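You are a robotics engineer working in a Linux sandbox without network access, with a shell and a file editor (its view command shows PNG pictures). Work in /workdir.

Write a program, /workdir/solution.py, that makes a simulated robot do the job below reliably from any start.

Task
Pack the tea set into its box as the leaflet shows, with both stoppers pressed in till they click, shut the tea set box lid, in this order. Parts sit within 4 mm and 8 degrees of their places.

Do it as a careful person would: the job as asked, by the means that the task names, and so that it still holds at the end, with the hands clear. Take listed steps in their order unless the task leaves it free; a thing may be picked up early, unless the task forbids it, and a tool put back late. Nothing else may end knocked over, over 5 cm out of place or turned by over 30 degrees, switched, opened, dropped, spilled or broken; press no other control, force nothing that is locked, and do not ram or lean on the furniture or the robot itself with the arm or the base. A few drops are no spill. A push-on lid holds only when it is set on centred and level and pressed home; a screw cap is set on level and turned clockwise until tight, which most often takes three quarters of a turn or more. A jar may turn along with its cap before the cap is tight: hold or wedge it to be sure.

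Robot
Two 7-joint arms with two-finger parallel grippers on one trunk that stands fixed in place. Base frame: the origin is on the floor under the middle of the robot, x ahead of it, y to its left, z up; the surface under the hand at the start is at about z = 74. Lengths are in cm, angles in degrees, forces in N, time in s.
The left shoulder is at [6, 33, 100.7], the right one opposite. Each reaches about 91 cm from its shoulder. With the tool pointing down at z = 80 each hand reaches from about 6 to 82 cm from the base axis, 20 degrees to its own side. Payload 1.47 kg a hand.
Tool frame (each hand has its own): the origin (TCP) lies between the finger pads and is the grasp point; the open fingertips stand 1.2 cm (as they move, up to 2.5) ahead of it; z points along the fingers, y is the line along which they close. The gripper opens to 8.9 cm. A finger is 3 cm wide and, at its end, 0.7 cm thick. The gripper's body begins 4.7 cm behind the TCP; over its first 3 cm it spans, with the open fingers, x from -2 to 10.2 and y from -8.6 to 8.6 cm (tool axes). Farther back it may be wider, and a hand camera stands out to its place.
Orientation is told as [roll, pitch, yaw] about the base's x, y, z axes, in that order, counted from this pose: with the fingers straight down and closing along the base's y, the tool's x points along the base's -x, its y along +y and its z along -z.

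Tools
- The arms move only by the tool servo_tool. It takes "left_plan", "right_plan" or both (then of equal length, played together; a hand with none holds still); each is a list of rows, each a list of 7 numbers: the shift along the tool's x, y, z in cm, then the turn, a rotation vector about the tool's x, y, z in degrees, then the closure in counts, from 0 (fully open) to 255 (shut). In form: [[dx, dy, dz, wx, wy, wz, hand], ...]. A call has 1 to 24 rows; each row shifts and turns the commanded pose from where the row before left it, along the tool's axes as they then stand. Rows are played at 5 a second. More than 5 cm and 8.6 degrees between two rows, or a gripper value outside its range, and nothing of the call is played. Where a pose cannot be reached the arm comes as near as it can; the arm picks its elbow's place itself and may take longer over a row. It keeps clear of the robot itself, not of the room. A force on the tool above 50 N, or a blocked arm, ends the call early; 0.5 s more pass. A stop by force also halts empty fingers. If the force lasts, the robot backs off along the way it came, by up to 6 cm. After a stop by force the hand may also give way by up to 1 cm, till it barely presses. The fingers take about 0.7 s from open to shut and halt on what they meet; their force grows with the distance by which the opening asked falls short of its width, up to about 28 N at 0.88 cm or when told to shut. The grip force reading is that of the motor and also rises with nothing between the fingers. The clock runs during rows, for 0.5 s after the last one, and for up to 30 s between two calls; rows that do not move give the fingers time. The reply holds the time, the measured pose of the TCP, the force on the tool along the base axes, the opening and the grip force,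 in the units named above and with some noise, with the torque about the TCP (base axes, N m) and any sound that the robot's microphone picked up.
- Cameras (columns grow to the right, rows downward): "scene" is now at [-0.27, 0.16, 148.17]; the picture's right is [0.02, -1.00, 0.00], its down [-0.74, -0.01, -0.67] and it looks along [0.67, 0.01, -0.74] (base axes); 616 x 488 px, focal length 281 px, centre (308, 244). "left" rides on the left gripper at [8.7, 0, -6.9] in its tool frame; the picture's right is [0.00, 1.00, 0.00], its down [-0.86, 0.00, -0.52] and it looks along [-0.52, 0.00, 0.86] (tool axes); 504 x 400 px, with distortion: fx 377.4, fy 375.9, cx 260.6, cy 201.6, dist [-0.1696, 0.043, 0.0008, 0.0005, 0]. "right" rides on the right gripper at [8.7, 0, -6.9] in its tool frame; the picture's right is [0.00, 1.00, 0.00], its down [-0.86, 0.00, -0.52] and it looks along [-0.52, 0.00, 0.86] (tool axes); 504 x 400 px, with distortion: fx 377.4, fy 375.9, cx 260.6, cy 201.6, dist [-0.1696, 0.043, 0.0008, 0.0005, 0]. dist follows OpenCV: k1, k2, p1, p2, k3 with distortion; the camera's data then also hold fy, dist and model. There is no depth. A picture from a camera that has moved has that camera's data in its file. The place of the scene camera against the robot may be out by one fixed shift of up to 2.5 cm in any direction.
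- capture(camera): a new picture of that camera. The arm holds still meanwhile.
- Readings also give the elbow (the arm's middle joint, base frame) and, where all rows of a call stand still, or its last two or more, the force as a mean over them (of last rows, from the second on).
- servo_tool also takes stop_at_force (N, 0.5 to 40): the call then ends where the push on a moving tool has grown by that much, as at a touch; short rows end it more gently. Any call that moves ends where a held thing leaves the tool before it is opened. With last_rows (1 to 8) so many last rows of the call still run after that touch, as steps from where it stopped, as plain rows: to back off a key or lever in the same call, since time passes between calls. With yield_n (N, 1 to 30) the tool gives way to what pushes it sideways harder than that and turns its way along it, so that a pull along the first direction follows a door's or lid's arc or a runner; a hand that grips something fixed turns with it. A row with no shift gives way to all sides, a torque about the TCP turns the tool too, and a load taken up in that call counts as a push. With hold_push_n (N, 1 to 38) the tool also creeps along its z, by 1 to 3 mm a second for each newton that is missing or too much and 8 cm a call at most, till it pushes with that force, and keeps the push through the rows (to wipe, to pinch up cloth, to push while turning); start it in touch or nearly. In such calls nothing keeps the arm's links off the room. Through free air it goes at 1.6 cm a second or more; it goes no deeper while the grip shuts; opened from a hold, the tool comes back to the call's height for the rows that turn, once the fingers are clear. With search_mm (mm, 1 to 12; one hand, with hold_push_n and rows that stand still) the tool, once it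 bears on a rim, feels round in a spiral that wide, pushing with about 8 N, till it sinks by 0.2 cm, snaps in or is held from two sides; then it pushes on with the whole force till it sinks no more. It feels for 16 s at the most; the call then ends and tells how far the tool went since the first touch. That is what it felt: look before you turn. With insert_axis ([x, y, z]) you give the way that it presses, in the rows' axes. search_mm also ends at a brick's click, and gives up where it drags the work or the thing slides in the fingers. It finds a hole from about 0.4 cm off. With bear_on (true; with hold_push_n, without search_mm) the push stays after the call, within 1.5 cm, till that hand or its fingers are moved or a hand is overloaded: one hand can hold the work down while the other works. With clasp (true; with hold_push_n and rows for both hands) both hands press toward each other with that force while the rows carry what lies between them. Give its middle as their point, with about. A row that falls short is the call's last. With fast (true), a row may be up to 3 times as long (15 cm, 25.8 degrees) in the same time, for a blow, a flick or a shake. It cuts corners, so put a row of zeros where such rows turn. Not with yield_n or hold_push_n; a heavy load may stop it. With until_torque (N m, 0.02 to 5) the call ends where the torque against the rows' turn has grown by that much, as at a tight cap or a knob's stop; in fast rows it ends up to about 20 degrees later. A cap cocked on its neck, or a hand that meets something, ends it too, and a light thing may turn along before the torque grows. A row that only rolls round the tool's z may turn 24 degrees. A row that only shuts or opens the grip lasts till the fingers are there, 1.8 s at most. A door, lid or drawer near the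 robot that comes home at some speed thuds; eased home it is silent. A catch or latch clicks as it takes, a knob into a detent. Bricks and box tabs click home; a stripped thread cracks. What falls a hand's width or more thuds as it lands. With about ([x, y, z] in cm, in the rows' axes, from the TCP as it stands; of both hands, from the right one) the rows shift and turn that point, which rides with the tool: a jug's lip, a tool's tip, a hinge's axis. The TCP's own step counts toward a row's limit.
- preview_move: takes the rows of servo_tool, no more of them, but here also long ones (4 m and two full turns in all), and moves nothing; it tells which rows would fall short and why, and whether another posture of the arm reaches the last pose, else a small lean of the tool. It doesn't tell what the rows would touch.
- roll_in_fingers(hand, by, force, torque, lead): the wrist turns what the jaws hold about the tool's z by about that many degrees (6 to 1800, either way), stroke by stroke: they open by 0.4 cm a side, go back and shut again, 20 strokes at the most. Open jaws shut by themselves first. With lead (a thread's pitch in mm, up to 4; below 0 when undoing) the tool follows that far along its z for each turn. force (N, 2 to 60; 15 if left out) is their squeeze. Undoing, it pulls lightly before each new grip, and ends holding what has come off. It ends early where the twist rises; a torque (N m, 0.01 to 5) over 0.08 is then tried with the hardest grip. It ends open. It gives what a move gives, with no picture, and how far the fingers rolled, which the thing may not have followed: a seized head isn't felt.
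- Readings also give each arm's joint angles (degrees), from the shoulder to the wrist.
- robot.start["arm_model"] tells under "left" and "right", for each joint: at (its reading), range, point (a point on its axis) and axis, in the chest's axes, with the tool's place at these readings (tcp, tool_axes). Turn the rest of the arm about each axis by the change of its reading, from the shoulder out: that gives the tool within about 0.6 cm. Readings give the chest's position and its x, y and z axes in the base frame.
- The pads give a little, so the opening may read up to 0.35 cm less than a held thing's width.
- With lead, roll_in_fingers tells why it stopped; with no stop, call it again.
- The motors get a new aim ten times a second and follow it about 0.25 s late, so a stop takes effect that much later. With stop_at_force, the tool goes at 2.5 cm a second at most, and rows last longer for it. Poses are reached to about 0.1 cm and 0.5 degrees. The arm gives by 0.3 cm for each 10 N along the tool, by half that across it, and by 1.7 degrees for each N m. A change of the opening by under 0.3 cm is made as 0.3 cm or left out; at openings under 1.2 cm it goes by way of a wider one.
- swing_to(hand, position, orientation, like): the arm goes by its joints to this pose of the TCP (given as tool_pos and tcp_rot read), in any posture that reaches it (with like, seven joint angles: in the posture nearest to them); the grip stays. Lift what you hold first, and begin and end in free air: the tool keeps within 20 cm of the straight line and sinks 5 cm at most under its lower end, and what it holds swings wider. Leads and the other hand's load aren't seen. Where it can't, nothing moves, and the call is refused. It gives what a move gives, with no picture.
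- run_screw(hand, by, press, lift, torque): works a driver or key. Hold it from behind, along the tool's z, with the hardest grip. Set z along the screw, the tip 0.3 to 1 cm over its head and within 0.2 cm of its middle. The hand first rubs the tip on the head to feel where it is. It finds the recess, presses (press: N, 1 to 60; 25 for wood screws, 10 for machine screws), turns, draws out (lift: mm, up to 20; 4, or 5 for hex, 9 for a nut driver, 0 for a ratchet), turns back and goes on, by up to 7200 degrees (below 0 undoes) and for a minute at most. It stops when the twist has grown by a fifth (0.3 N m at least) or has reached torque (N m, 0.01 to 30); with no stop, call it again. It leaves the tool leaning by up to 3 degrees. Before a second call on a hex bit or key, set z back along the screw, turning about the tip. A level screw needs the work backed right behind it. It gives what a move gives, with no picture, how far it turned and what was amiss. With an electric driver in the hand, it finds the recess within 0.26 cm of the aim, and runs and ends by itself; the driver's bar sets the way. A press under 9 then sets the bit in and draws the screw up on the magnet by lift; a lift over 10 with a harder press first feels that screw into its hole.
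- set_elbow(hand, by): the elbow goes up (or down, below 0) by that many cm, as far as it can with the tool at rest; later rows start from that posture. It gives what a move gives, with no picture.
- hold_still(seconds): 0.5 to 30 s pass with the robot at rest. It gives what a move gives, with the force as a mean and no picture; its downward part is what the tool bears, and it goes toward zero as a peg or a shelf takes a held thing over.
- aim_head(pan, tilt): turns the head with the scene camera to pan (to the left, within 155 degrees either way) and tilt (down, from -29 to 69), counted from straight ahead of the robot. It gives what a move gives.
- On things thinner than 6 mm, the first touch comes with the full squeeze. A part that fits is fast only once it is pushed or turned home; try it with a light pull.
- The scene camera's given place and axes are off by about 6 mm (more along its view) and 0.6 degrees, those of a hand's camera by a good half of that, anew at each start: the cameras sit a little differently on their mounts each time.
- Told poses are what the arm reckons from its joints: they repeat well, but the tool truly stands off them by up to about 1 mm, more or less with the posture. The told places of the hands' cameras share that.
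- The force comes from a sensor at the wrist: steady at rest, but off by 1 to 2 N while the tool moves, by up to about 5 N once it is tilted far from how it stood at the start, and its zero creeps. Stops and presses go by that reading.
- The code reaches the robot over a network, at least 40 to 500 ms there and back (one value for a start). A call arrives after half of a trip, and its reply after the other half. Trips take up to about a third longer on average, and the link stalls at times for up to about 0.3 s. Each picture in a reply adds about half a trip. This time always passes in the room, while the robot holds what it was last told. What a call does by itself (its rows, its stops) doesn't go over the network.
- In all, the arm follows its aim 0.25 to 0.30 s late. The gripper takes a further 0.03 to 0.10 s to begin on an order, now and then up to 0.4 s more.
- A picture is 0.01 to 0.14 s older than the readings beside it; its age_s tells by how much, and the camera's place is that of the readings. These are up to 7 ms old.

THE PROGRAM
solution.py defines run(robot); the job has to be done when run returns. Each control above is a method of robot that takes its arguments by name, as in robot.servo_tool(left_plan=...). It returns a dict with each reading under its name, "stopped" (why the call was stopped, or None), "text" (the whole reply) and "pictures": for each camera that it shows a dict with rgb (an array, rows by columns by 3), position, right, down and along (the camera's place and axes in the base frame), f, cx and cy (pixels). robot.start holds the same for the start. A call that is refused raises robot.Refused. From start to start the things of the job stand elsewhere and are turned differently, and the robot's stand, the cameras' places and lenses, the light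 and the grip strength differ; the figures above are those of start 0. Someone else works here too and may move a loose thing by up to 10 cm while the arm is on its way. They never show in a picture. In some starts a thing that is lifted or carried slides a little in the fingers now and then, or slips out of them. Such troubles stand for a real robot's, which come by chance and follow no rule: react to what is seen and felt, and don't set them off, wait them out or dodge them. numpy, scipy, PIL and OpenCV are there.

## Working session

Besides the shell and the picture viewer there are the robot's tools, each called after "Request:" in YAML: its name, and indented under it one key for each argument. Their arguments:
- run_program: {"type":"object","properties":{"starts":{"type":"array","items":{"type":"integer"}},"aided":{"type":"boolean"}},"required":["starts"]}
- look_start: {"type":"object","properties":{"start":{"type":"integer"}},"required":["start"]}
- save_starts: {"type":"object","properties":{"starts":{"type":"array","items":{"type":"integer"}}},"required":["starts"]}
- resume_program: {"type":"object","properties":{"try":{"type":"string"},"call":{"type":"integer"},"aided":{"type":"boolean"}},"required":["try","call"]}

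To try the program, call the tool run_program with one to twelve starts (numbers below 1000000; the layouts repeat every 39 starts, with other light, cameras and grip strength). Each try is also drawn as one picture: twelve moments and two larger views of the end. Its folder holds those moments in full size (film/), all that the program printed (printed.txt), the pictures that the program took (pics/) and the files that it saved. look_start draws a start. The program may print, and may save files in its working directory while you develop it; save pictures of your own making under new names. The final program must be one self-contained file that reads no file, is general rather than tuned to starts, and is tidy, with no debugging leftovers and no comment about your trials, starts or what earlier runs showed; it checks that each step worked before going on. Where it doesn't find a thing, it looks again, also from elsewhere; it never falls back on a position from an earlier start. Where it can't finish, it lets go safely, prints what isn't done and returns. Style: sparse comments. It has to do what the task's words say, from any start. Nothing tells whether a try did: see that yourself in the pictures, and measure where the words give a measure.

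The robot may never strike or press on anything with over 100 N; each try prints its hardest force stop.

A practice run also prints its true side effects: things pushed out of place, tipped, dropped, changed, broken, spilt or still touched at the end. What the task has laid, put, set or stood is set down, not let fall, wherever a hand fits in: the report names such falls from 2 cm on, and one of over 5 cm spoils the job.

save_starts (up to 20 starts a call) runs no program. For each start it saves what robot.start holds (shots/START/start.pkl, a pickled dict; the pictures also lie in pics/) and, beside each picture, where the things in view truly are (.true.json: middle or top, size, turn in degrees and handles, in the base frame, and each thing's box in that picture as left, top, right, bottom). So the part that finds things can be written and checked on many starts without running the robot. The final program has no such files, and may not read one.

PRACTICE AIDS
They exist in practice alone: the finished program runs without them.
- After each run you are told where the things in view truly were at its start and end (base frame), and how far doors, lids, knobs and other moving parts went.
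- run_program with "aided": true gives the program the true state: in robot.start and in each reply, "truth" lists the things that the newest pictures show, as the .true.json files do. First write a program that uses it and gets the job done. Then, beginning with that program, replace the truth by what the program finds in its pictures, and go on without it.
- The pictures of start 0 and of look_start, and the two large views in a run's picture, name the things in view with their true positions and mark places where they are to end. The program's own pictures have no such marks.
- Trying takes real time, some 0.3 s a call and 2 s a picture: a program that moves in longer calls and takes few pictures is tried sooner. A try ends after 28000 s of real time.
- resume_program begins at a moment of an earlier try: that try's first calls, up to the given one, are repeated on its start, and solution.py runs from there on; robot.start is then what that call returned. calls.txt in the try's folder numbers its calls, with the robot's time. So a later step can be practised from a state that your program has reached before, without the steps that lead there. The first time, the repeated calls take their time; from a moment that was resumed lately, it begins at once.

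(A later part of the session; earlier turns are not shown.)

```bash
cd /workdir; cat src/c_vision.py | sed -n '1,135p;/^def crispness/,/^def follow_box/p'
```

```text
# ---------------------------------------------------------------- seeing

class View:
    """One picture with its camera. tone holds two tints and the log of the brightness."""

    def __init__(self, picture, balance=(0, 0)):
        self.told = frame(picture['position'])
        self.told[:3, :3] = Rotation.from_matrix(
            np.transpose([picture['right'], picture['down'], picture['along']])).as_matrix()
        self.pose = self.told
        self.focal = np.array([picture['f'], picture.get('fy', picture['f'])])
        self.centre = np.array([picture['cx'], picture['cy']]) - 0.5
        self.dist = np.array(picture.get('dist', np.zeros(5)), float)
        rgb = cv2.GaussianBlur(picture['rgb'].astype(np.float32), (0, 0), 0.8) + 10
        red, green, blue = np.log(rgb).transpose(2, 0, 1)
        self.tone = np.dstack([green - red - balance[0], green - blue - balance[1],
                               np.log(rgb.mean(2))]).astype(np.float32)
        self.size = np.array(red.shape[::-1])
        self.covered = np.zeros(red.shape, np.float32)
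        self.solids = []

    def mount(self, eye):
        self.pose = self.told @ frame(eye[:3], eye[3:6])

    def but(self, **changes):
        other = copy.copy(self)
        other.__dict__.update(changes)
        return other

    @property
    def position(self):
        return self.pose[:3, 3]

    def depth(self, points):
        return (points - self.position) @ self.pose[:3, 2]

    def scale(self, points):
        return self.focal[0] / np.maximum(self.depth(points), 1)

    def project(self, points):
        local = (points - self.position) @ self.pose[:3, :3]
        xy = local[..., :2] / np.maximum(local[..., 2:], 0.5)
        r2 = np.minimum((xy**2).sum(-1, keepdims=True), 2)
        k1, k2, p1, p2, k3 = self.dist
        skew = 2 * xy.prod(-1, keepdims=True) * [p1, p2] + (r2 + 2 * xy**2) * [p2, p1]
        return (xy * (1 + r2 * (k1 + r2 * (k2 + r2 * k3))) + skew) * self.focal + self.centre

    def point_at(self, pixels, z):
        xy = (np.reshape(pixels, (-1, 1, 2)) - self.centre) / self.focal
        xy = cv2.undistortPoints(xy, np.eye(3), self.dist)[:, 0]
        rays = np.c_[xy, np.ones(len(xy))] @ self.pose[:3, :3].T
        return self.position + rays * (z - self.position[2]) / np.minimum(rays[:, 2:], -0.05)

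    def sample(self, pixels, image=None, outside=np.nan):
        image = self.tone if image is None else image
        flat = np.ascontiguousarray(pixels, np.float32).reshape(-1, 2)
        rows = np.resize(flat, (len(flat) // 256 + 1, 256, 2)).astype(np.float32)
        values = cv2.remap(image, rows, None, cv2.INTER_LINEAR, borderValue=(outside,) * 4)
        return values.reshape((-1,) + image.shape[2:])[:len(flat)].reshape(pixels.shape[:-1] + image.shape[2:])

    def cover_balls(self, centres, radii):
        near = self.depth(centres) > radii + 0.5
        for pixel, r in zip(self.project(centres[near]), radii[near] * self.scale(centres[near])):
            cv2.circle(self.covered, tuple(pixel.astype(int).tolist()), int(r), 1, -1)

    def paint(self, points, image, value=1, grow=0):
        if self.depth(points).min() > 1:
            hull = cv2.convexHull(self.project(points).round().astype(np.int32))
            cv2.fillConvexPoly(image, hull, value)
            if grow:
                cv2.polylines(image, [hull], True, value, 2 * grow)

    def shows(self, points):
        return (self.sample(self.project(points), self.covered, 1) < 0.5) & in_sight(self.position, points, self.solids)


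def in_sight(eye, points, solids):
    clear = np.ones(points.shape[:-1], bool)
    for planes in solids:
        start = points @ planes[:, :3].T - planes[:, 3]
        end = eye @ planes[:, :3].T - planes[:, 3]
        share = start / (start - end + 1e-9)
        enter = np.where(start > 0, np.where(end > 0, 2, share), 0).max(-1)
        leave = np.where(end > 0, share, 1).min(-1)
        clear &= enter >= leave
    return clear


def step_size(difference):
    return norm(difference * [2.5, 2.0, 1.0])


def silhouette(view, kind, pose, n=56):
    """Edge samples of the part's outline as this view sees it, in the part's frame."""
    cloud = kind.cloud if lean_of(pose) < 12 else kind.body
    pixels = view.project(apply(pose, cloud))
    hull = cv2.convexHull(pixels.astype(np.float32), clockwise=True, returnPoints=False)[:, 0]
    hull = np.r_[hull, hull[0]]
    run = np.r_[0, np.cumsum(norm(np.diff(pixels[hull], axis=0)))]
    at = (np.arange(n) + 0.5) * run[-1] / n
    i = np.searchsorted(run, at) - 1
    a, b = cloud[hull[i]], cloud[hull[i + 1]]
    points = a + (b - a) * ((at - run[i]) / (run[i + 1] - run[i]))[:, None]
    real = norm(points[:, :2]) < np.interp(points[:, 2], kind.z, kind.r) + 0.05 if kind.round else (
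        np.hypot(points[:, 1], points[:, 2] - 1.5) > 1.4)
    return np.stack([points, (b - a) / norm(b - a)[:, None]], 1)[real]


def on_screen(view, edges, pose):
    """Pixels and outward normals of edge samples, for one pose or a stack of them."""
    pixels = view.project(apply(pose, edges[:, 0]))
    along = view.project(apply(pose, edges[:, 0] + 0.01 * edges[:, 1])) - pixels
    return pixels, along[..., ::-1] * [-1, 1] / (norm(along)[..., None] + 1e-9)


def contrast(view, pixels, normals, reach):
    return np.nan_to_num(step_size(view.sample(pixels - reach * normals) - view.sample(pixels + reach * normals)))


def find_edges(view, edges, pose, span, brighter_outside=False):
    """For each sample, where within span cm of it the picture has a step."""
    points = apply(pose, edges[:, 0])
    pixels, normals = on_screen(view, edges, pose)
    reach = max(2.0, span * float(np.median(view.scale(points))))
    offsets = np.arange(-np.ceil(2 * reach) - 3, np.ceil(2 * reach) + 4) / 2
    lines = view.sample(pixels[:, None] + normals[:, None] * offsets[:, None])
    change = lines[:, 4:] - lines[:, :-4]
    strength = np.nan_to_num(change[..., 2] if brighter_outside else step_size(change))
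    offsets = offsets[2:-2]
    peak = (strength[:, 1:-1] >= strength[:, 2:]) & (strength[:, 1:-1] > strength[:, :-2])
    merit = peak * np.minimum(strength[:, 1:-1], 0.3) * np.exp(-0.7 * (offsets[1:-1] / reach)**2)
    best, rows = merit.argmax(1) + 1, np.arange(len(edges))
    before, top, after = (strength[rows, best + k] for k in (-1, 0, 1))
def crispness(view, pixels, normals, reach, full=0.1):
    """From 0 to 1, how much more the picture changes across each edge sample than along it."""
    across, along = (contrast(view, pixels, d, reach) for d in (normals, normals[..., ::-1] * [-1, 1]))
    return np.clip((across - along) / full, 0, 1)


def turn_of(view, kind, pose):
    """The pose turned so that the part's marks lie on edges, and how clear a match that is."""
    turns, reach = np.arange(0, kind.period, 2.0), max(1.2, 0.08 * float(view.scale(pose[:3, 3])))

    def match(turned):
        marks = marks_of(view, kind, turned)
        pixels, normals = on_screen(view, marks, turned)
        shown = view.shows(apply(turned, marks[:, 0]))
        if kind is POT_LID:
            around = np.sort(view.sample(pixels + 1.5 * reach * normals)[:, 2])
            return np.nan_to_num(around[1] - view.sample(pixels.mean(0))[2]) * shown.all()
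        return (crispness(view, pixels, normals, reach, 0.2) - 0.15) @ shown / 30

    score = ndimage.gaussian_filter1d([match(pose @ frame(turn=a)) for a in turns], 1, mode='wrap')
    best = score.argmax()
    rival = score[np.abs(wrap(turns - turns[best], kind.period)) > 20].max()
    pose = fit_part([view], kind, pose @ frame(turn=turns[best]), (0.1, 0.1, 0.05, 1, 1, 3), (0.15, 0.1), True)[0]
    return pose, float(score[best] - rival)


def coloured(tone, colour, table):
    """Which samples have this colour, given the brightness of the table around them."""
    measures = bearing(tone) % 360, norm(tone[..., :2]), tone[..., 2] - table
    return np.any([np.all([(low <= value) & (value < high) for value, (low, high) in zip(measures, ranges)], 0)
                   for ranges in COLOURS[colour]], 0)


def likeness(view, kind, pose):
    """How much the picture looks like this kind at this pose, and the share of its outline in view."""
    edges = silhouette(view, kind, pose)
    pixels, normals = on_screen(view, edges, pose)
    shown = view.shows(apply(pose, edges[:, 0]))
    if shown.sum() < 12:
        return 0.0, 0.0
    pixels, normals, scale = pixels[shown], normals[shown], float(view.scale(pose[:3, 3]))

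    def crisp(pixels, normals):
        return crispness(view, pixels, normals, max(1.5, 0.08 * scale)).mean()

    def around(*distances):
        return np.nan_to_num(view.sample(pixels[:, None] + normals[:, None] * np.c_[list(distances)] * scale), nan=4.0)

    inside, outside = around(-0.2, -0.4, -0.6), around(max(0.3, 3.5 / scale))
    table = np.percentile(around(1.0, 1.5)[..., 2], 65)
    heart = view.sample(view.project(apply(pose, circle(*kind.heart[:2], 16))))
    runs_on = coloured(outside, kind.colour, inside[..., 2].mean() + 0.4 if kind.colour == 'black' else table)
    sharp = crisp(pixels, normals)
    signs = np.array([sharp, crisp(*on_screen(view, kind.inner, pose)) if kind.rings else sharp,
                      coloured(inside, kind.colour, table).mean(), 1 - runs_on.mean(),
                      (norm(outside[..., :2]) < 0.1).mean(), coloured(heart, kind.heart[2], table).mean()])
    return float(np.prod((0.1 + 0.9 * signs)**[0.75, 0.15, 0.3, 0.6, 0.25, 0.35])), shown.mean()


def any_way_up(views, kind, point, level):
    """The pose near the point at which a fallen part best fits the views, and how well it does."""
    def sign(view, pose):
        edges, top = silhouette(view, kind, pose), apply(pose, circle(*kind.heart[:2], 16))
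        pixels, normals = on_screen(view, edges[view.shows(apply(pose, edges[:, 0]))], pose)
        scale = float(view.scale(point))
        if len(pixels) < 12:
            return 0.0
        table = np.percentile(np.nan_to_num(view.sample(pixels + 1.2 * scale * normals)[:, 2], nan=4.0), 65)
        facing = max((view.position - top[0]) @ pose[:3, 2] / norm(view.position - top[0]), 0)
        heart = coloured(view.sample(view.project(top)), kind.heart[2], table).mean()
        inside = coloured(view.sample(pixels - 0.4 * scale * normals), kind.colour, table).mean()
        return crispness(view, pixels, normals, max(1.5, 0.08 * scale)).mean() * inside**0.2 * (1 + facing * (heart - 0.5) / 2)

    fits = []
    for lean in [0, 180, *SIDE_RESTS.get(kind, [])] if level else range(0, 181, 45):
        for turn in range(0, 360, 360 if kind.round and lean in (0, 180) else 30):
            turned = frame(turn=turn) @ frame(turn=(0, lean, 0))
            body = apply(turned, kind.body)
            pose, agree = fit(views, lambda view, T: silhouette(view, kind, T),
                              frame(point - [*body.mean(0)[:2], body[:, 2].min()]) @ turned,
                              (1, 1, 0, 0, 0, 15) if level else (1, 1, 1, 15, 15, 15), (1.0, 0.6, 0.3, 0.15),
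                              axes=frame(point + 2 * UP))
            fits.append((pose, agree * np.mean([sign(view, pose) for view in views]) * (1.1 - lean_of(pose) / 900)))
    return max(fits, key=lambda one: one[1])


def blobs(view, floor=TABLE):
    """(kind, pose) for each patch of colour that could be a part standing at this height."""
    tone = cv2.GaussianBlur(view.tone, (0, 0), 1.2)
    scale = float(view.scale(view.point_at(view.centre, floor)[0]))
    shrink = max(1.0, scale / 2)
    small = cv2.resize(np.clip(40 * tone[..., 2], 0, 255).astype(np.uint8), None, fx=1 / shrink, fy=1 / shrink)
    table = cv2.resize(cv2.medianBlur(small, 29), tuple(view.size.tolist())) / 40
    found = []
    for colour in dict.fromkeys(kind.patch[0] for kind in KINDS):
        mask = coloured(tone, colour, table) & (view.covered == 0)
        mask = cv2.morphologyEx(mask.astype(np.uint8), cv2.MORPH_OPEN, np.ones((3, 3)))
        mask = cv2.morphologyEx(mask, cv2.MORPH_CLOSE, np.ones((int(0.4 * scale) | 1,) * 2))
        holes, count = ndimage.label(mask == 0)
        mask[(np.bincount(holes.ravel(), minlength=count + 1) < 22 * scale**2)[holes]] = 1
        depth = cv2.GaussianBlur(cv2.distanceTransform(np.pad(mask, 1), cv2.DIST_L2, 5)[1:-1, 1:-1], (0, 0), 1.5)
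        peaks = np.argwhere((depth == ndimage.maximum_filter(depth, int(2 * scale))) & (depth > 0.5 * scale)
                            & (depth < 6 * scale))
        labels, taken = ndimage.label(mask)[0], []
        for row, column in sorted(peaks.tolist(), key=lambda p: -depth[p[0], p[1]]):
            point, turn = view.point_at([column, row], floor + 1.8)[0], 0.0
            if colour == 'bamboo':
                patch = view.point_at(np.argwhere(labels == labels[row, column])[::5, ::-1], floor + 1)
                if len(patch) < 5 or norm(np.ptp(patch, axis=0)) > 18:
                    continue
                point, turn = patch.mean(0), bearing(np.linalg.eigh(np.cov(patch[:, :2].T))[1][:, 1])
            if view.shows(point[None])[0] and all(norm(point - other) > 2.0 for other in taken):
                taken.append(point)
                found += [(kind, frame([*view.point_at(view.project(point), floor + kind.patch[1])[0, :2], floor], turn))
                          for kind in KINDS if kind.patch[0] == colour]
    return found


def search(view, edges, pose, reach, width, turns=(0,), brighter_outside=False):
    """The pose on a grid around the given one whose edges lie on the strongest steps."""
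    shifts = np.arange(-reach, reach + 1e-6, 1.2 * width)
    poses = pose @ np.array([frame((x, y, 0), a) for x, y, a in grid(shifts, shifts, turns)])
    pixels, normals = on_screen(view, edges[view.shows(apply(pose, edges[:, 0]))], poses)
    normals = normals * max(2.0, width * float(view.scale(pose[:3, 3])))
    change = view.sample(pixels + normals) - view.sample(pixels - normals)
    score = np.clip(np.nan_to_num(change[..., 2] if brighter_outside else step_size(change)), -0.1, 0.3)
    return poses[score.sum(1).argmax()]


@dataclass
class Sighting:
    kind: Kind
    pose: np.ndarray
    score: float
    shown: float


def judge(view, guesses):
    """Sightings for those of the guesses (kind, pose on the table) that the picture bears out."""
    sightings = []
    for kind, pose in guesses:
        pose = search(view, np.r_[silhouette(view, kind, pose, 32), kind.inner[::2]], pose, 1.3, 0.16,
                      (0,) if kind.round else (-5, 0, 5))
        if likeness(view, kind, pose)[0] > 0.15:
            pose, agree = fit_part([view], kind, pose, (1, 1, 0, 0, 0, 0 if kind.round else 10), (0.3, 0.2, 0.15))
            score, shown = likeness(view, kind, pose)
            score *= np.sqrt(agree) * min(1, shown / 0.7) * FAINT.get(kind, 1)
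            if shown > 0.55 and score > 0.3:
                sightings.append(Sighting(kind, pose, score, shown))
    return sightings


def detect(view, sightings):
    """The sightings in one list for each thing, the likeliest first."""
    groups, taken = [], np.zeros(view.covered.shape, np.uint8)
    for one in sorted(sightings, key=lambda s: -s.score - 0.12 * s.kind.radius - 0.3 * (s.kind is BLACK_CADDY and s.score > 0.48)):
        rivals = [group for group in groups
                  if norm((group[0].pose - one.pose)[:2, 3]) < 0.85 * (group[0].kind.radius + one.kind.radius)]
        points = apply(one.pose, one.kind.cloud)
        if rivals:
            if all(other.kind is not one.kind for other in rivals[0]) and one.kind.colour == rivals[0][0].kind.colour:
                rivals[0].append(one)
        elif one.score > 0.42 and view.sample(view.project(points), taken, 0).mean() < 0.5:
            groups.append([one])
            view.paint(points, taken)
    return groups


def foam_edges(view, box):
    """The pockets and the foam's border, which a wall hides where the camera looks over it."""
    walls = WALL_EDGES.copy()
    toward = apply(inverse(box), view.position) - walls[:, 0]
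    walls[(toward * np.cross(walls[:, 1], UP)).sum(1) < 0, 0, 2] = RIM
    return np.r_[BOX_EDGES, walls]


def find_pockets(view, box, reach):
    """The box's pose from the pockets in its foam, and the share of their edges that agree."""
    box = search(view, BOX_EDGES[::3], box, reach, 0.35, (-2, 0, 2) if reach > 2 else (0,), True)
    return fit([view], lambda *_: BOX_EDGES, box, (1, 1, 0.6, 0, 0, 2), (0.8, 0.4, 0.2), True)


def follow_box(view, box):
```

```bash
cd /workdir/dev; cat > t2.py <<'E'
from pics import *
import sys
ims=[]
for run in sys.argv[1:]:
    P=pics(run); p=[q for q in P if q['side']=='scene'][0]; last=P[12]
    scene=View(p['pic'], np.median(View(p['pic']).tone[..., :2], (0, 1))); box,_,m=find_box(scene)
    scene.pose=frame(last['box'][:3,3]-box[:3,3])@scene.told
    w=World(); w.box=last['box']; w.furnish(scene); print(run,'match',m,'front',w.front,'left',w.left,'leaflet',w.leaflet[:3,3],yaw_of(w.leaflet))
    c=Canvas(p,1.5); c.dots(scene.project(apply(w.leaflet,outline(LEAFLET,1)[:,0])),(0,0,255),1.5); c.dots(scene.project(w.cells[w.on_table(w.cells)][::7]),(0,255,0),0.7); ims.append(c.im)
sheet(ims,2)
E
./py t2.py 051_start159 051_start160
```

```text
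051_start159 match 0.9562616217964266 front 14.345353176462424 left 61.616717114917364 leaflet [ 72.85 -27.88  74.  ] -88.5
051_start160 match 0.9362314561960292 front 42.68264658526634 left 36.61487114049602 leaflet [101.18 -50.89  74.  ] -88.5
```

View /workdir/dev/v.png

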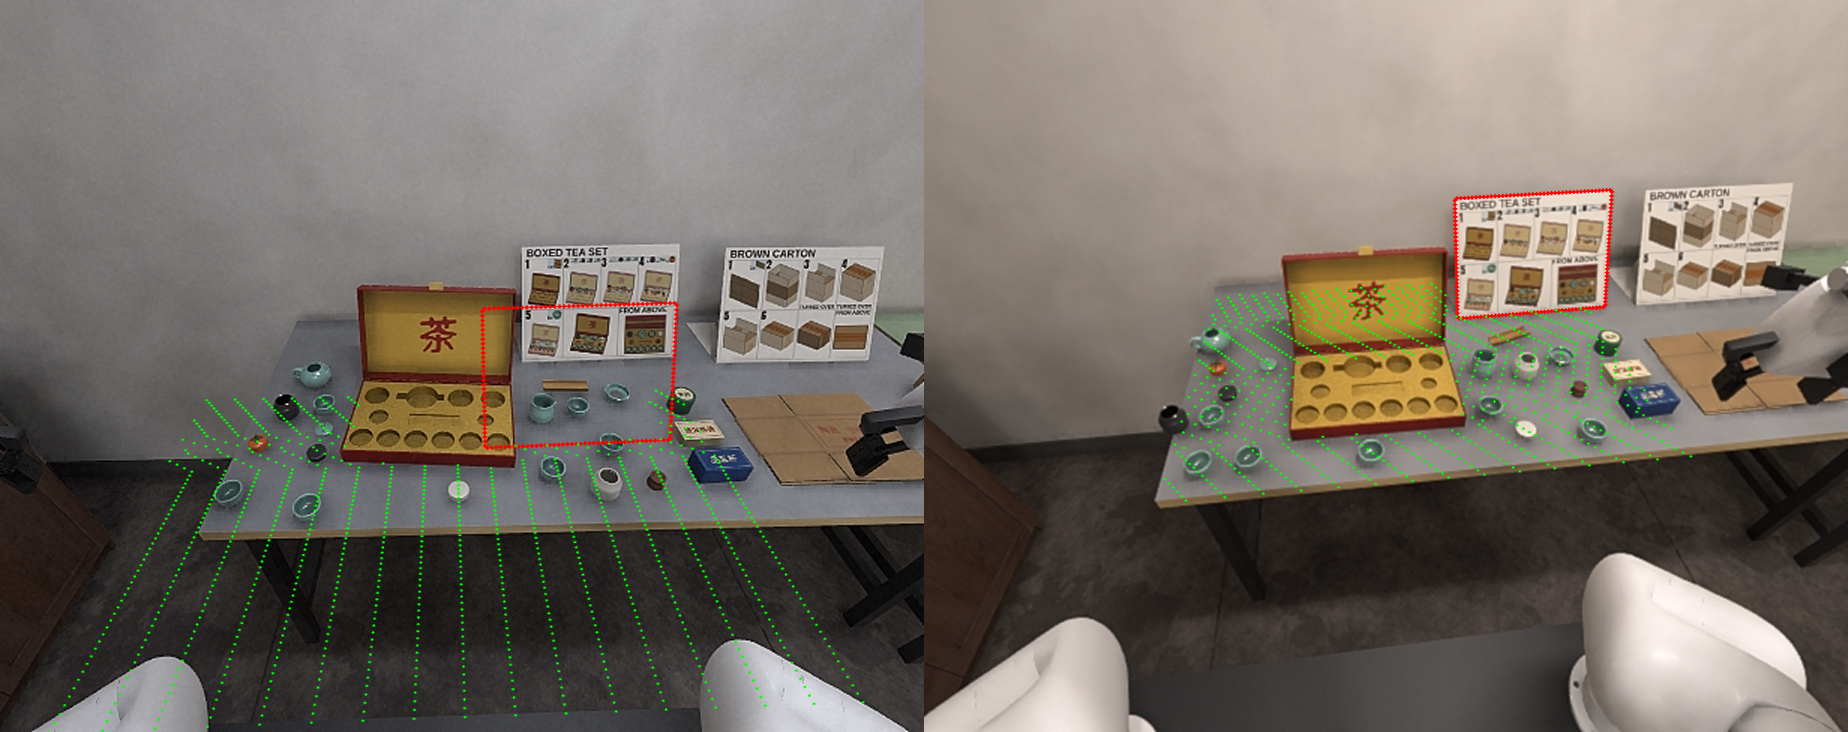

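```bash
cd /workdir/dev; cat > tt.py <<'E'
from pics import *
import sys,os,pickle
from multiprocessing import Pool
def one(run):
    P=pics(run); S=[q for q in P if q['side']=='scene']
    if not S or len(P)<13: return None
    p=S[0]; last=P[12]
    ref=[t for q in P for t in q['truth'] if t['name']=='cup box']
    tb=[t for t in p['truth'] if t['name']=='tea set box']
    if not tb: return None
    return run,p,last['box'],ref[0]['centre'] if ref else None,[t for t in p['truth']]
if __name__=='__main__':
    runs=[r.split('/')[-1] for n in ('044','045','046','047','048','050','051') for r in sorted(glob.glob('/workdir/runs/%s_*'%n)) if os.path.exists(r+'/pics.pkl')]
    with Pool(2) as pool: R=[r for r in pool.map(one,runs) if r]
    pickle.dump(R,open('tt.pkl','wb'))
E
./py tt.py; cat > tt2.py <<'E'
from pics import *
import pickle
for run,p,B,ref,tr in pickle.load(open('tt.pkl','rb')):
    scene=View(p['pic'], np.median(View(p['pic']).tone[..., :2], (0, 1))); box,_,m=find_box(scene)
    scene.pose=frame(B[:3,3]-box[:3,3])@scene.told
    w=World(); w.box=B; w.furnish(scene); parts=np.array([t['centre'] for t in tr if 'box' not in t['name'] and 'carton' not in t['name']])
    print(run[4:],int(run.split('start')[1])%39,'front %.1f left %.1f'%(w.front,w.left),'leaf',w.leaflet[:2,3]-[w.front,w.left],'ref',ref and np.array([w.front-ref[0],w.left-ref[1]]), 'parts %.1f %.1f'%(parts[:,0].min()-w.front,w.left-parts[:,1].max()))
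E
./py tt2.py
```

```text
start42 3 front 42.7 left 47.4 leaf [ 59.5 -87. ] ref None parts 5.3 4.2
start54 15 front 28.0 left 46.8 leaf [ 57.5 -90. ] ref None parts 6.3 6.2
start65 26 front 37.4 left 43.0 leaf [ 61.  -86.5] ref None parts 3.9 3.4
start42 3 front 42.2 left 47.0 leaf [ 60.  -87.5] ref None parts 5.8 3.8
start50 11 front 38.0 left 47.5 leaf [ 56.  -83.5] ref None parts 5.3 7.3
start53 14 front 38.0 left 56.9 leaf [ 59.  -80.5] ref None parts 5.2 7.1
start54 15 front 28.0 left 46.8 leaf [ 57.5 -90. ] ref None parts 6.3 6.2
start64 25 front 38.0 left 47.6 leaf [ 58. -88.] ref [-12.48 102.05] parts 4.8 6.4
start65 26 front 37.4 left 42.5 leaf [ 61.  -86.5] ref [-13.06 102.03] parts 3.9 2.9
start69 30 front 33.1 left 42.1 leaf [ 58. -85.] ref None parts 6.7 4.6
start76 37 front 42.4 left 52.3 leaf [ 60.5 -85.5] ref None parts 7.1 5.0
start0 0 front 32.9 left 47.2 leaf [ 59. -85.] ref None parts 5.9 3.6
start1 1 front 22.9 left 38.6 leaf [ 59.  -88.5] ref None parts 5.6 8.2
start13 13 front 32.9 left 42.8 leaf [ 60. -83.] ref None parts 8.0 7.2
start2 2 front 23.8 left 42.0 leaf [ 53.5 -81. ] ref None parts 5.7 6.1
start4 4 front 42.6 left 38.2 leaf [ 60. -91.] ref None parts 6.6 1.6
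start50 11 front 37.5 left 47.5 leaf [ 56.5 -83.5] ref None parts 5.8 7.3
start53 14 front 38.0 left 56.9 leaf [ 59.5 -80.5] ref [-12.52 101.43] parts 5.2 7.1
start6 6 front 31.0 left 42.5 leaf [ 58.5 -88.5] ref None parts 5.9 4.8
start10 10 front 33.3 left 51.7 leaf [ 59.5 -82.5] ref [-12.18 101.22] parts 6.7 5.3
start12 12 front 33.3 left 36.2 leaf [ 56. -83.] ref None parts 4.6 2.5
start4 4 front 42.6 left 38.2 leaf [ 60. -91.] ref None parts 6.6 1.6
start5 5 front 37.2 left 52.8 leaf [ 55.5 -75.5] ref None parts 4.8 8.2
start53 14 front 38.0 left 56.9 leaf [ 59.5 -80.5] ref None parts 5.2 7.1
start7 7 front 29.2 left 51.2 leaf [ 56.  -85.5] ref None parts 3.8 7.6
start8 8 front 23.6 left 41.4 leaf [ 59. -80.] ref [-11.91 100.9 ] parts 6.4 8.2
start9 9 front 32.9 left 57.1 leaf [ 57.5 -89. ] ref [-12.56 101.62] parts 5.4 7.2
start133 16 front 28.4 left 42.5 leaf [ 56.5 -78.5] ref None parts 3.4 6.1
start134 17 front 25.0 left 51.8 leaf [ 55. -87.] ref None parts 8.8 5.0
start135 18 front 22.9 left 47.1 leaf [ 57. -88.] ref [-12.59 101.56] parts 5.6 6.1
start136 19 front 28.1 left 47.4 leaf [ 57.5 -86. ] ref [-12.42 101.95] parts 7.0 2.3
start137 20 front 33.1 left 46.9 leaf [ 58.5 -81. ] ref None parts 5.7 1.3
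start138 21 front 22.8 left 47.6 leaf [ 60.5 -85.5] ref None parts 2.9 4.4
start139 22 front 23.3 left 36.8 leaf [ 58.5 -85. ] ref [-12.2  101.26] parts 5.8 6.0
start140 23 front 23.9 left 51.6 leaf [ 58.5 -79. ] ref None parts 4.2 3.7
start141 24 front 18.6 left 41.5 leaf [ 57.5 -86.5] ref None parts 5.9 7.3
start144 27 front 18.3 left 53.1 leaf [ 60.  -86.5] ref None parts 4.8 4.1
start141 24 front 19.1 left 41.0 leaf [ 57.5 -87. ] ref None parts 5.4 6.8
start145 28 front 24.0 left 37.9 leaf [ 55.5 -80.5] ref None parts 5.1 5.9
start146 29 front 28.5 left 42.5 leaf [ 52.5 -82. ] ref None parts 4.7 6.8
start148 31 front 28.3 left 56.6 leaf [ 52.  -78.5] ref None parts 2.4 7.9
start149 32 front 33.0 left 52.5 leaf [ 58. -81.] ref None parts 2.9 4.4
start150 33 front 38.2 left 37.0 leaf [ 55. -88.] ref None parts 3.3 4.4
start151 34 front 28.7 left 56.5 leaf [ 58. -79.] ref None parts 4.9 2.1
start152 35 front 28.3 left 57.1 leaf [ 58.  -85.5] ref None parts 4.8 8.5
start153 36 front 38.0 left 57.0 leaf [ 51.  -77.5] ref None parts 2.9 3.3
start155 38 front 33.3 left 37.5 leaf [ 58.  -82.5] ref [-12.19 101.97] parts 6.4 5.8
start155 38 front 33.3 left 37.4 leaf [ 58.  -82.5] ref None parts 6.4 5.7
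start156 0 front 33.0 left 46.6 leaf [ 57. -83.] ref None parts 5.8 3.0
start157 1 front 23.6 left 37.2 leaf [ 56.  -84.5] ref None parts 4.9 6.8
start158 2 front 23.9 left 41.0 leaf [ 53.5 -78. ] ref None parts 5.6 5.1
start159 3 front 14.3 left 61.6 leaf [ 58.5 -89.5] ref None parts 33.7 18.4
start160 4 front 42.7 left 36.6 leaf [ 58.5 -87.5] ref None parts 6.5 0.0
start161 5 front 37.7 left 52.9 leaf [ 55. -74.] ref None parts 4.3 8.3
start162 6 front 33.0 left 42.7 leaf [ 60. -90.] ref None parts 3.9 5.0
start163 7 front 28.6 left 52.6 leaf [ 57.  -87.5] ref None parts 4.4 9.0
start164 8 front 23.1 left 41.8 leaf [ 59. -81.] ref [-12.38 101.3 ] parts 6.9 8.6
```

```bash
cd /workdir/dev; cat > tt3.py <<'E'
from pics import *
import pickle
def prof(view,points,columns):
    light = np.median(view.sample(view.project(points), outside=0)[:, 2].reshape(-1, columns), 1)
    e=np.exp(light); d=(e[:-6] - e[6:]) * (light[6:] > 0); i=d.argmax(); r=np.where(abs(np.arange(len(d))-i)>10,d,0).max()
    return i+3,d[i],r
out=[]
for run,p,B,ref,tr in pickle.load(open('tt.pkl','rb')):
    view=View(p['pic'], np.median(View(p['pic']).tone[..., :2], (0, 1))); box,_,m=find_box(view)
    view.pose=frame(B[:3,3]-box[:3,3])@view.told; box=B
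    xs, ys = np.arange(box[0, 3] - 10, 12, -0.5), np.arange(box[1, 3] + 22, box[1, 3] + 65, 0.5)
    i,d,r=prof(view,grid(xs, np.linspace(-40, 35, 40), [TABLE]), 40); front=xs[i]
    j,e,q=prof(view,grid(ys, front + np.linspace(2, 25, 20), [TABLE])[:, [1, 0, 2]], 20)
    out.append('%s %.1f (%d/%d) %.1f (%d/%d)'%(run[9:],front,d,r,ys[j],e,q))
print(' | '.join(out))
E
./py tt3.py
```

```text
42 43.2 (89/2) 47.4 (53/14) | 54 28.5 (109/12) 46.8 (68/13) | 65 37.4 (88/8) 42.5 (72/10) | 42 42.7 (87/2) 47.0 (52/15) | 50 38.0 (109/2) 47.0 (68/19) | 53 38.0 (97/2) 57.4 (63/11) | 54 28.0 (109/12) 46.8 (68/12) | 64 38.5 (103/3) 47.1 (68/14) | 65 37.4 (88/7) 42.0 (72/10) | 69 33.6 (106/2) 41.6 (75/11) | 76 42.9 (100/3) 52.8 (48/16) | 0 33.4 (113/1) 47.2 (66/20) | 1 22.4 (94/0) 39.1 (70/21) | 13 33.4 (114/3) 42.3 (84/14) | 2 23.8 (99/2) 43.0 (64/16) | 4 42.6 (89/2) 38.7 (69/11) | 50 38.0 (109/2) 47.0 (67/19) | 53 38.0 (97/3) 57.4 (63/11) | 6 30.5 (97/37) 42.0 (70/13) | 10 33.8 (123/1) 51.2 (72/17) | 12 33.8 (88/1) 35.7 (75/11) | 4 43.1 (88/2) 38.2 (67/11) | 5 37.7 (94/1) 52.8 (53/13) | 53 38.0 (97/3) 57.4 (63/11) | 7 28.7 (105/17) 50.7 (67/13) | 8 23.1 (113/24) 40.9 (80/26) | 9 32.9 (112/1) 57.6 (74/15) | 133 28.4 (93/2) 42.0 (73/13) | 134 25.5 (90/38) 52.8 (57/13) | 135 22.4 (109/7) 46.6 (72/15) | 136 28.6 (118/31) 47.9 (61/21) | 137 33.6 (108/4) 46.4 (67/12) | 138 22.8 (109/0) 48.1 (74/12) | 139 23.3 (93/0) 37.8 (69/13) | 140 23.9 (85/0) 53.1 (55/13) | 141 18.6 (97/8) 41.0 (68/13) | 144 18.3 (93/2) 53.1 (58/14) | 141 19.1 (97/8) 40.5 (68/13) | 145 23.5 (78/0) 38.4 (60/13) | 146 28.0 (93/1) 42.0 (73/15) | 148 28.8 (79/17) 57.1 (62/13) | 149 33.5 (111/2) 51.5 (66/15) | 150 38.2 (104/2) 37.0 (86/11) | 151 28.7 (82/1) 57.0 (48/11) | 152 28.8 (92/1) 56.1 (67/15) | 153 38.5 (94/2) 57.5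 (47/15) | 155 33.3 (96/3) 38.0 (76/12) | 155 33.3 (96/2) 37.9 (76/12) | 156 33.5 (119/0) 46.1 (71/19) | 157 23.1 (83/1) 36.7 (64/13) | 158 24.4 (84/0) 40.5 (54/21) | 159 42.8 (88/50) 48.1 (52/14) | 160 43.2 (101/3) 37.1 (79/15) | 161 38.2 (103/1) 52.9 (60/17) | 162 33.5 (92/1) 42.2 (67/13) | 163 28.1 (127/16) 52.6 (83/16) | 164 23.1 (100/23) 41.3 (68/21)
```

```bash
cd /workdir/dev; cat > c31.py <<'E'
from ed import *
sub(D,'''        light = np.median(view.sample(view.project(points), outside=0)[:, 2].reshape(-1, columns), 1)
        return ((light[:-4] - light[4:]) * (light[4:] > 0)).argmax() + 2
''','''        light = np.exp(np.median(view.sample(view.project(points), outside=6)[:, 2].reshape(-1, columns), 1))
        return (light[:-6] - light[6:]).argmax() + 3
''')
sub(E,'''                & (points[..., 1] < self.left - margin) &''','''                & (points[..., 1] < self.left + 2.5 - margin) &''')
sub(E,'''        free = self.bare & self.on_table(self.cells, 1) & (self.seen >= 1)
''','''        free = self.bare & self.on_table(self.cells, 1) & (self.seen >= 1) & (self.cells[:, 1] < self.left - 1)
''')
E
python3 c31.py; ./py tt2.py | awk '{printf "%s %s %s | ", $1,$4,$6}'; cat > t3.py <<'E'
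from pics import *
import sys
P=pics('051_start160'); at=np.array([61.6,36.6,74.]); ims=[]
for i,p in enumerate(P[:60]):
    if p['side']=='scene': continue
    v=mkview(p); v.solids=box_solids(p['box'],p['angle'])
    if v.shows(at[None]+2*UP)[0] and v.depth(at)<50:
        g=[(k,T) for k,T in blobs(v) if norm(T[:3,3]-at)<4]
        print(i,round(v.depth(at)),[(k.name,T[:2,3].round(1).tolist()) for k,T in g],[(s.kind.name,round(s.score,2),s.pose[:2,3].round(1).tolist()) for s in judge(v,g)])
E
./py t3.py
```

```text
start42 43.2 47.4 | start54 28.5 46.8 | start65 37.4 42.5 | start42 42.7 47.0 | start50 38.0 47.0 | start53 38.0 57.4 | start54 28.0 46.8 | start64 38.5 47.1 | start65 37.4 42.0 | start69 33.6 41.6 | start76 42.9 52.8 | start0 33.4 47.2 | start1 22.4 39.1 | start13 33.4 42.3 | start2 23.8 43.0 | start4 42.6 38.7 | start50 38.0 47.0 | start53 38.0 57.4 | start6 30.5 42.0 | start10 33.8 51.2 | start12 33.8 35.7 | start4 43.1 38.2 | start5 37.7 52.8 | start53 38.0 57.4 | start7 28.7 50.7 | start8 23.1 40.9 | start9 32.9 57.6 | start133 28.4 42.0 | start134 25.5 52.8 | start135 22.4 46.6 | start136 28.6 47.9 | start137 33.6 46.4 | start138 22.8 48.1 | start139 23.3 37.8 | start140 23.9 53.1 | start141 18.6 41.0 | start144 18.3 53.1 | start141 19.1 40.5 | start145 23.5 38.4 | start146 28.0 42.0 | start148 28.8 57.1 | start149 33.5 51.5 | start150 38.2 37.0 | start151 28.7 57.0 | start152 28.8 56.1 | start153 38.5 57.5 | start155 33.3 38.0 | start155 33.3 37.9 | start156 33.5 46.1 | start157 23.1 36.7 | start158 24.4 40.5 | start159 42.8 48.1 | start160 43.2 37.1 | start161 38.2 52.9 | start162 33.5 42.2 | start163 28.1 52.6 | start164 23.1 41.3 | 12 32 [('white caddy', [63.4, 37.7]), ('white stopper', [63.5, 37.3]), ('black caddy', [61.6, 35.8]), ('black stopper',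 [61.6, 34.7])] [('black caddy', np.float64(0.72), [61.6, 36.6]), ('black stopper', np.float64(0.37), [61.5, 35.2])]
15 35 [('white caddy', [63.8, 37.6]), ('white stopper', [63.6, 38.0]), ('black stopper', [60.9, 37.3])] [('black stopper', np.float64(0.64), [60.8, 37.7])]
37 27 [('black stopper', [62.7, 36.3])] []
```

```bash
cd /workdir/dev; sh tr.sh 051_start155 108 172 210 | grep -v "settle\|genexpr> .* agree"
```

```text
108 174 r travel>go>grip 1 [64.48 -15.57 86.74] [0.1 -0.1 69.6] F [0.1 0.1 0.3] o 8.87 0.0 
109 PIC 30 right close_up>look>look
 measure pitcher agree 0.80 d [-0.01 -0.03 0.08] rot [-0.05 -0.21 0.]
 ## sits_well ('pitcher', True, ([-0.01, -0.03, 0.08, -0.05, -0.2 , 1.38]), ('true', [-0.01, -0.09, -0.02], 'yaw', 1, 'tilt', 0, 'box', [-0.02, 0.1]))
110 178 r park>go>swing 0 [27.97 -48.05 111.98] [-0.1 10.2 170.] F [0. -0.1 0.2] o 8.87 0.0 
111 181 l travel>go>swing 0 [69.3 29.88 82.44] [0. 12.1 174.5] F [-0.4 0.1 0.4] o 6.67 0.1 
112 183 l travel>go>grip 1 [69.28 29.77 82.33] [0. 12.1 174.] F [-0.3 -0.1 0.5] o 8.35 0.0 
113 PIC 31 left reach_for>look>look
 judge [('pitcher', 0.36, 1.0, [0.84, -0.49]), ('pot', 0.82, 1.0, [0.05, 0.02])]
 ## reach_for ('pot', ([68.8 , 29.86, 74.]), -35, 'left', ([69.33, 29.81, 78.37, -5.46, 12.]), ([64.9 , -5.87, 79.17, -58.21, 12.]), (0.6), ('true', [0.11, 0.21, 0.02], 'yaw', -1, 'tilt', 0, 'box', [-0.02, 0.1]
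114 184 l take>align>line 2 [69.32 29.79 81.39] [0. 12.1 174.5] F [-0.2 -0.3 0.7] o 8.35 0.1 
115 186 l pack>take>line 8 [69.35 29.74 78.37] [0. 12.1 174.5] F [-0.2 0. 0.4] o 8.35 0.0 
116 187 l pack>take>grip 1 [69.45 29.74 78.79] [0. 12.4 174.5] F [-0.9 -0.1 5.] o 6.87 17.7 
117 188 l pack>take>line 5 [69.39 29.74 81.31] [0. 12.2 174.5] F [-0.2 -0.1 0.5] o 6.15 0.0 STOP row 3 (left hand): the held thing left the tool; the commanded pose is now the 
!! Setback: lifting the pot was stopped: STOP row 3 (left hand): the held thing left the tool; the commanded pose is now the measured one
118 190 l recover>seek>line 6 [69.35 29.76 86.3] [0. 12.1 174.5] F [-0.3 -0.1 0.5] o 6.15 0.0 
119 191 l travel>go>swing 0 [64.92 30.24 97.08] [-0.1 31.1 174.] F [-0.2 -0.1 0.9] o 6.15 0.1 
120 192 l travel>go>grip 1 [64.91 30.2 96.94] [-0.1 31. 174.] F [0. 0.1 0.7] o 8.87 0.1 
121 PIC 32 left close_up>look>look
122 194 l travel>go>swing 0 [65.34 31.12 86.62] [0. 30.9 160.3] F [-0.4 -0.1 0.7] o 8.87 0.0 
123 PIC 33 left close_up>look>look
124 196 l travel>go>swing 0 [70.69 28.47 87.11] [0. 0.2 141.2] F [-0.1 0. 0.8] o 8.87 0.1 
125 PIC 34 left close_up>look>look
126 199 l travel>go>swing 0 [68.21 27.86 87.06] [-0.2 0. 68.3] F [-0.4 0. 0.6] o 8.87 0.0 
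127 PIC 35 left close_up>look>look
 ## any_way_up pot True match 0.92 lean 0 dir 0 [69.02 29.89 76.38]
 ## note missing | extra 
 ## seek ('pot', ([68.72, 29.8 , 76.52]), [('celadon pot', [68.6, 30.3, 76.4], 0)])
128 200 l travel>go>grip 1 [68.21 27.85 87.06] [-0.2 0. 68.4] F [-0.5 -0.1 0.7] o 8.35 0.1 
129 203 l travel>go>swing 0 [69.5 29.83 82.35] [-0.2 11.8 174.] F [-0.2 -0.2 0.5] o 8.35 0.0 
130 PIC 36 left reach_for>look>look
 judge [('pitcher', 0.37, 1.0, [0.88, -0.52]), ('pot', 0.87, 1.0, [0.07, -0.03])]
 ## reach_for ('pot', ([69.02, 29.86, 74.]), -36, 'left', ([69.55, 29.81, 78.37, -5.73, 12.]), ([64.9 , -5.87, 79.17, -58.21, 12.]), (0.6), ('true', [0.15, 0.11, 0.02], 'yaw', 0, 'tilt', 0, 'box', [-0.02, 0.1])
131 204 l take>align>line 2 [69.56 29.83 81.32] [-0.2 12. 174.4] F [-0.3 -0.1 0.8] o 8.35 0.1 
132 206 l pack>take>line 7 [69.56 29.84 78.32] [-0.2 12. 174.4] F [-0.4 -0.1 0.7] o 8.35 0.0 
133 208 l pack>take>grip 1 [69.63 29.81 78.74] [-0.2 12.4 174.4] F [-1.6 -0.1 5.1] o 6.93 17.7 
134 209 l pack>take>line 5 [69.55 29.84 80.99] [-0.2 12.2 174.4] F [-0.2 0. 0.8] o 6.15 0.0 STOP row 3 (left hand): the held thing left the tool; the commanded pose is now the 
!! Setback: lifting the pot was stopped: STOP row 3 (left hand): the held thing left the tool; the commanded pose is now the measured one
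135 211 l recover>seek>line 6 [69.55 29.83 86.06] [-0.2 12.2 174.4] F [-0.3 0. 1.] o 6.15 0.1 
136 212 l travel>go>swing 0 [65.09 30.31 97.01] [-0.3 31. 174.3] F [-0.2 -0.5 0.5] o 6.15 0.0 
137 213 l travel>go>grip 1 [65.1 30.31 97.] [-0.3 31. 174.3] F [-0.4 0. 0.6] o 8.87 0.1 
138 PIC 37 left close_up>look>look
139 215 l travel>go>swing 0 [65.55 31.32 86.59] [0.2 31. 159.5] F [-0.1 0.1 0.6] o 8.87 0.0 
140 PIC 38 left close_up>look>look
141 217 l travel>go>swing 0 [71.18 29.26 87.05] [0.1 -0.1 161.8] F [-0.1 -0.1 0.7] o 8.87 0.1 
142 PIC 39 left close_up>look>look
143 220 l travel>go>swing 0 [69.5 27.81 87.15] [-0.1 0.1 100.4] F [-0.3 0.2 1.] o 8.87 0.0 
144 PIC 40 left close_up>look>look
 ## any_way_up pot True match 0.99 lean 0 dir 0 [69.24 29.97 76.38]
 ## note missing | extra 
 ## seek ('pot', ([68.92, 29.92, 76.25]), [('celadon pot', [68.8, 30.4, 76.4], 0)])
145 221 l travel>go>grip 1 [69.48 27.82 87.1] [0. 0.1 100.5] F [-0.3 0.1 0.8] o 8.35 0.2 
146 223 l travel>go>swing 0 [69.74 29.97 82.39] [-0.1 12. 173.9] F [-0.4 0.4 0.9] o 8.35 0.0 
147 PIC 41 left reach_for>look>look
 judge [('pitcher', 0.37, 1.0, [0.84, -0.56]), ('pot', 0.83, 1.0, [0.05, -0.01])]
 ## reach_for ('pot', ([69.24, 29.96, 74.]), -36, 'left', ([69.76, 29.9 , 78.37, -5.96, 12.]), ([64.9 , -5.87, 79.17, -58.21, 12.]), (0.6), ('true', [0.14, 0.1, 0.02], 'yaw', -1, 'tilt', 0, 'box', [-0.02, 0.1])
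148 225 l take>align>line 3 [69.82 29.9 81.36] [-0.1 11.9 173.7] F [-0.3 -0.1 0.7] o 8.35 0.0 
149 227 l pack>take>line 7 [69.78 29.91 78.31] [-0.1 11.9 173.7] F [-0.2 0. 0.6] o 8.35 0.0 
150 228 l pack>take>grip 1 [69.83 29.91 78.73] [0. 12.3 174.2] F [-1. 0.1 4.] o 6.93 20.0 
151 229 l pack>take>line 5 [69.82 29.9 81.08] [0. 12.3 174.2] F [-0.1 0. 1.] o 6.23 0.1 STOP row 3 (left hand): the held thing left the tool; the commanded pose is now the 
!! Setback: lifting the pot was stopped: STOP row 3 (left hand): the held thing left the tool; the commanded pose is now the measured one
152 231 l recover>seek>line 6 [69.8 29.9 86.06] [0. 12.2 174.2] F [-0.5 0.1 0.5] o 6.23 0.0 
153 233 l travel>go>swing 0 [65.47 30.73 97.01] [0. 31. 168.7] F [-0.3 0. 0.5] o 6.23 0.1 
154 235 l travel>go>grip 1 [65.47 30.73 97.03] [0. 31. 168.7] F [-0.2 0.2 0.6] o 8.87 0.0 
155 PIC 42 left close_up>look>look
156 237 l travel>go>swing 0 [65.76 31.21 86.58] [0.2 31. 162.] F [-0.2 0.1 0.6] o 8.87 0.0 
157 PIC 43 left close_up>look>look
158 239 l travel>go>swing 0 [71.41 29.05 87.12] [0.2 -0.1 151.8] F [-0.3 -0.1 0.5] o 8.87 0.1 
159 PIC 44 left close_up>look>look
160 241 l travel>go>swing 0 [69.28 27.87 87.11] [0. 0.2 84.9] F [-0.3 0.1 0.7] o 8.87 0.1 
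161 PIC 45 left close_up>look>look
 ## any_way_up pot True match 0.92 lean 0 dir 0 [69.55 30.02 76.38]
 ## note missing | extra 
 ## seek ('pot', ([69.23, 29.96, 76.35]), [('celadon pot', [69.1, 30.5, 76.4], 0)])
162 243 l travel>go>grip 1 [69.29 27.87 87.1] [0. 0.2 85.] F [-0.2 0.1 0.7] o 8.41 0.1 
163 245 l travel>go>swing 0 [70.05 30. 82.37] [0.2 11.9 172.1] F [-0.6 -0.1 0.7] o 8.41 0.0 
164 PIC 46 left reach_for>look>look
 judge [('pitcher', 0.37, 1.0, [0.82, -0.54]), ('pot', 0.9, 1.0, [0.06, -0.03])]
 ## reach_for ('pot', ([69.55, 30. , 74.]), -38, 'left', ([70.08, 29.92, 78.37, -7.95, 12.]), ([64.9 , -5.87, 79.17, -58.21, 12.]), (0.6), ('true', [0.08, 0.12, 0.02], 'yaw', 1, 'tilt', 0, 'box', [-0.02, 0.1]))
165 247 l take>align>line 3 [70.04 29.88 81.42] [0.2 11.8 172.] F [-0.5 0. 0.4] o 8.41 0.0 
166 249 l pack>take>line 8 [70.07 29.94 78.37] [0.2 11.9 172.] F [-0.6 0. 0.9] o 8.41 0.0 
167 250 l pack>take>grip 1 [70.1 29.93 78.49] [0.3 11.9 172.] F [-0.9 -0.2 3.] o 7.13 22.7 
168 252 l pack>take>line 5 [70.05 29.94 82.34] [0.2 11.9 171.9] F [-0.5 0. -0.4] o 6.93 18.2 
169 255 l carry>go>swing 0 [36.41 0.98 84.14] [0.1 12.1 159.1] F [-0.4 -0.3 -0.4] o 6.87 15.9 
170 258 l carry>go>swing 0 [64.88 -5.82 83.2] [-0.1 12. 121.9] F [-0.6 -0.2 -0.4] o 6.87 15.6 
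171 PIC 47 left sight_load>look>look
 sight_load pot agree 0.56 d [0.08 -0.09 -0.31] rot [0.21 -2.01 0.]
172 259 l put>align>line 3 [64.64 -5.81 82.16] [0. 11.4 121.1] F [-0.6 0. -0.6] o 6.87 15.1 
```

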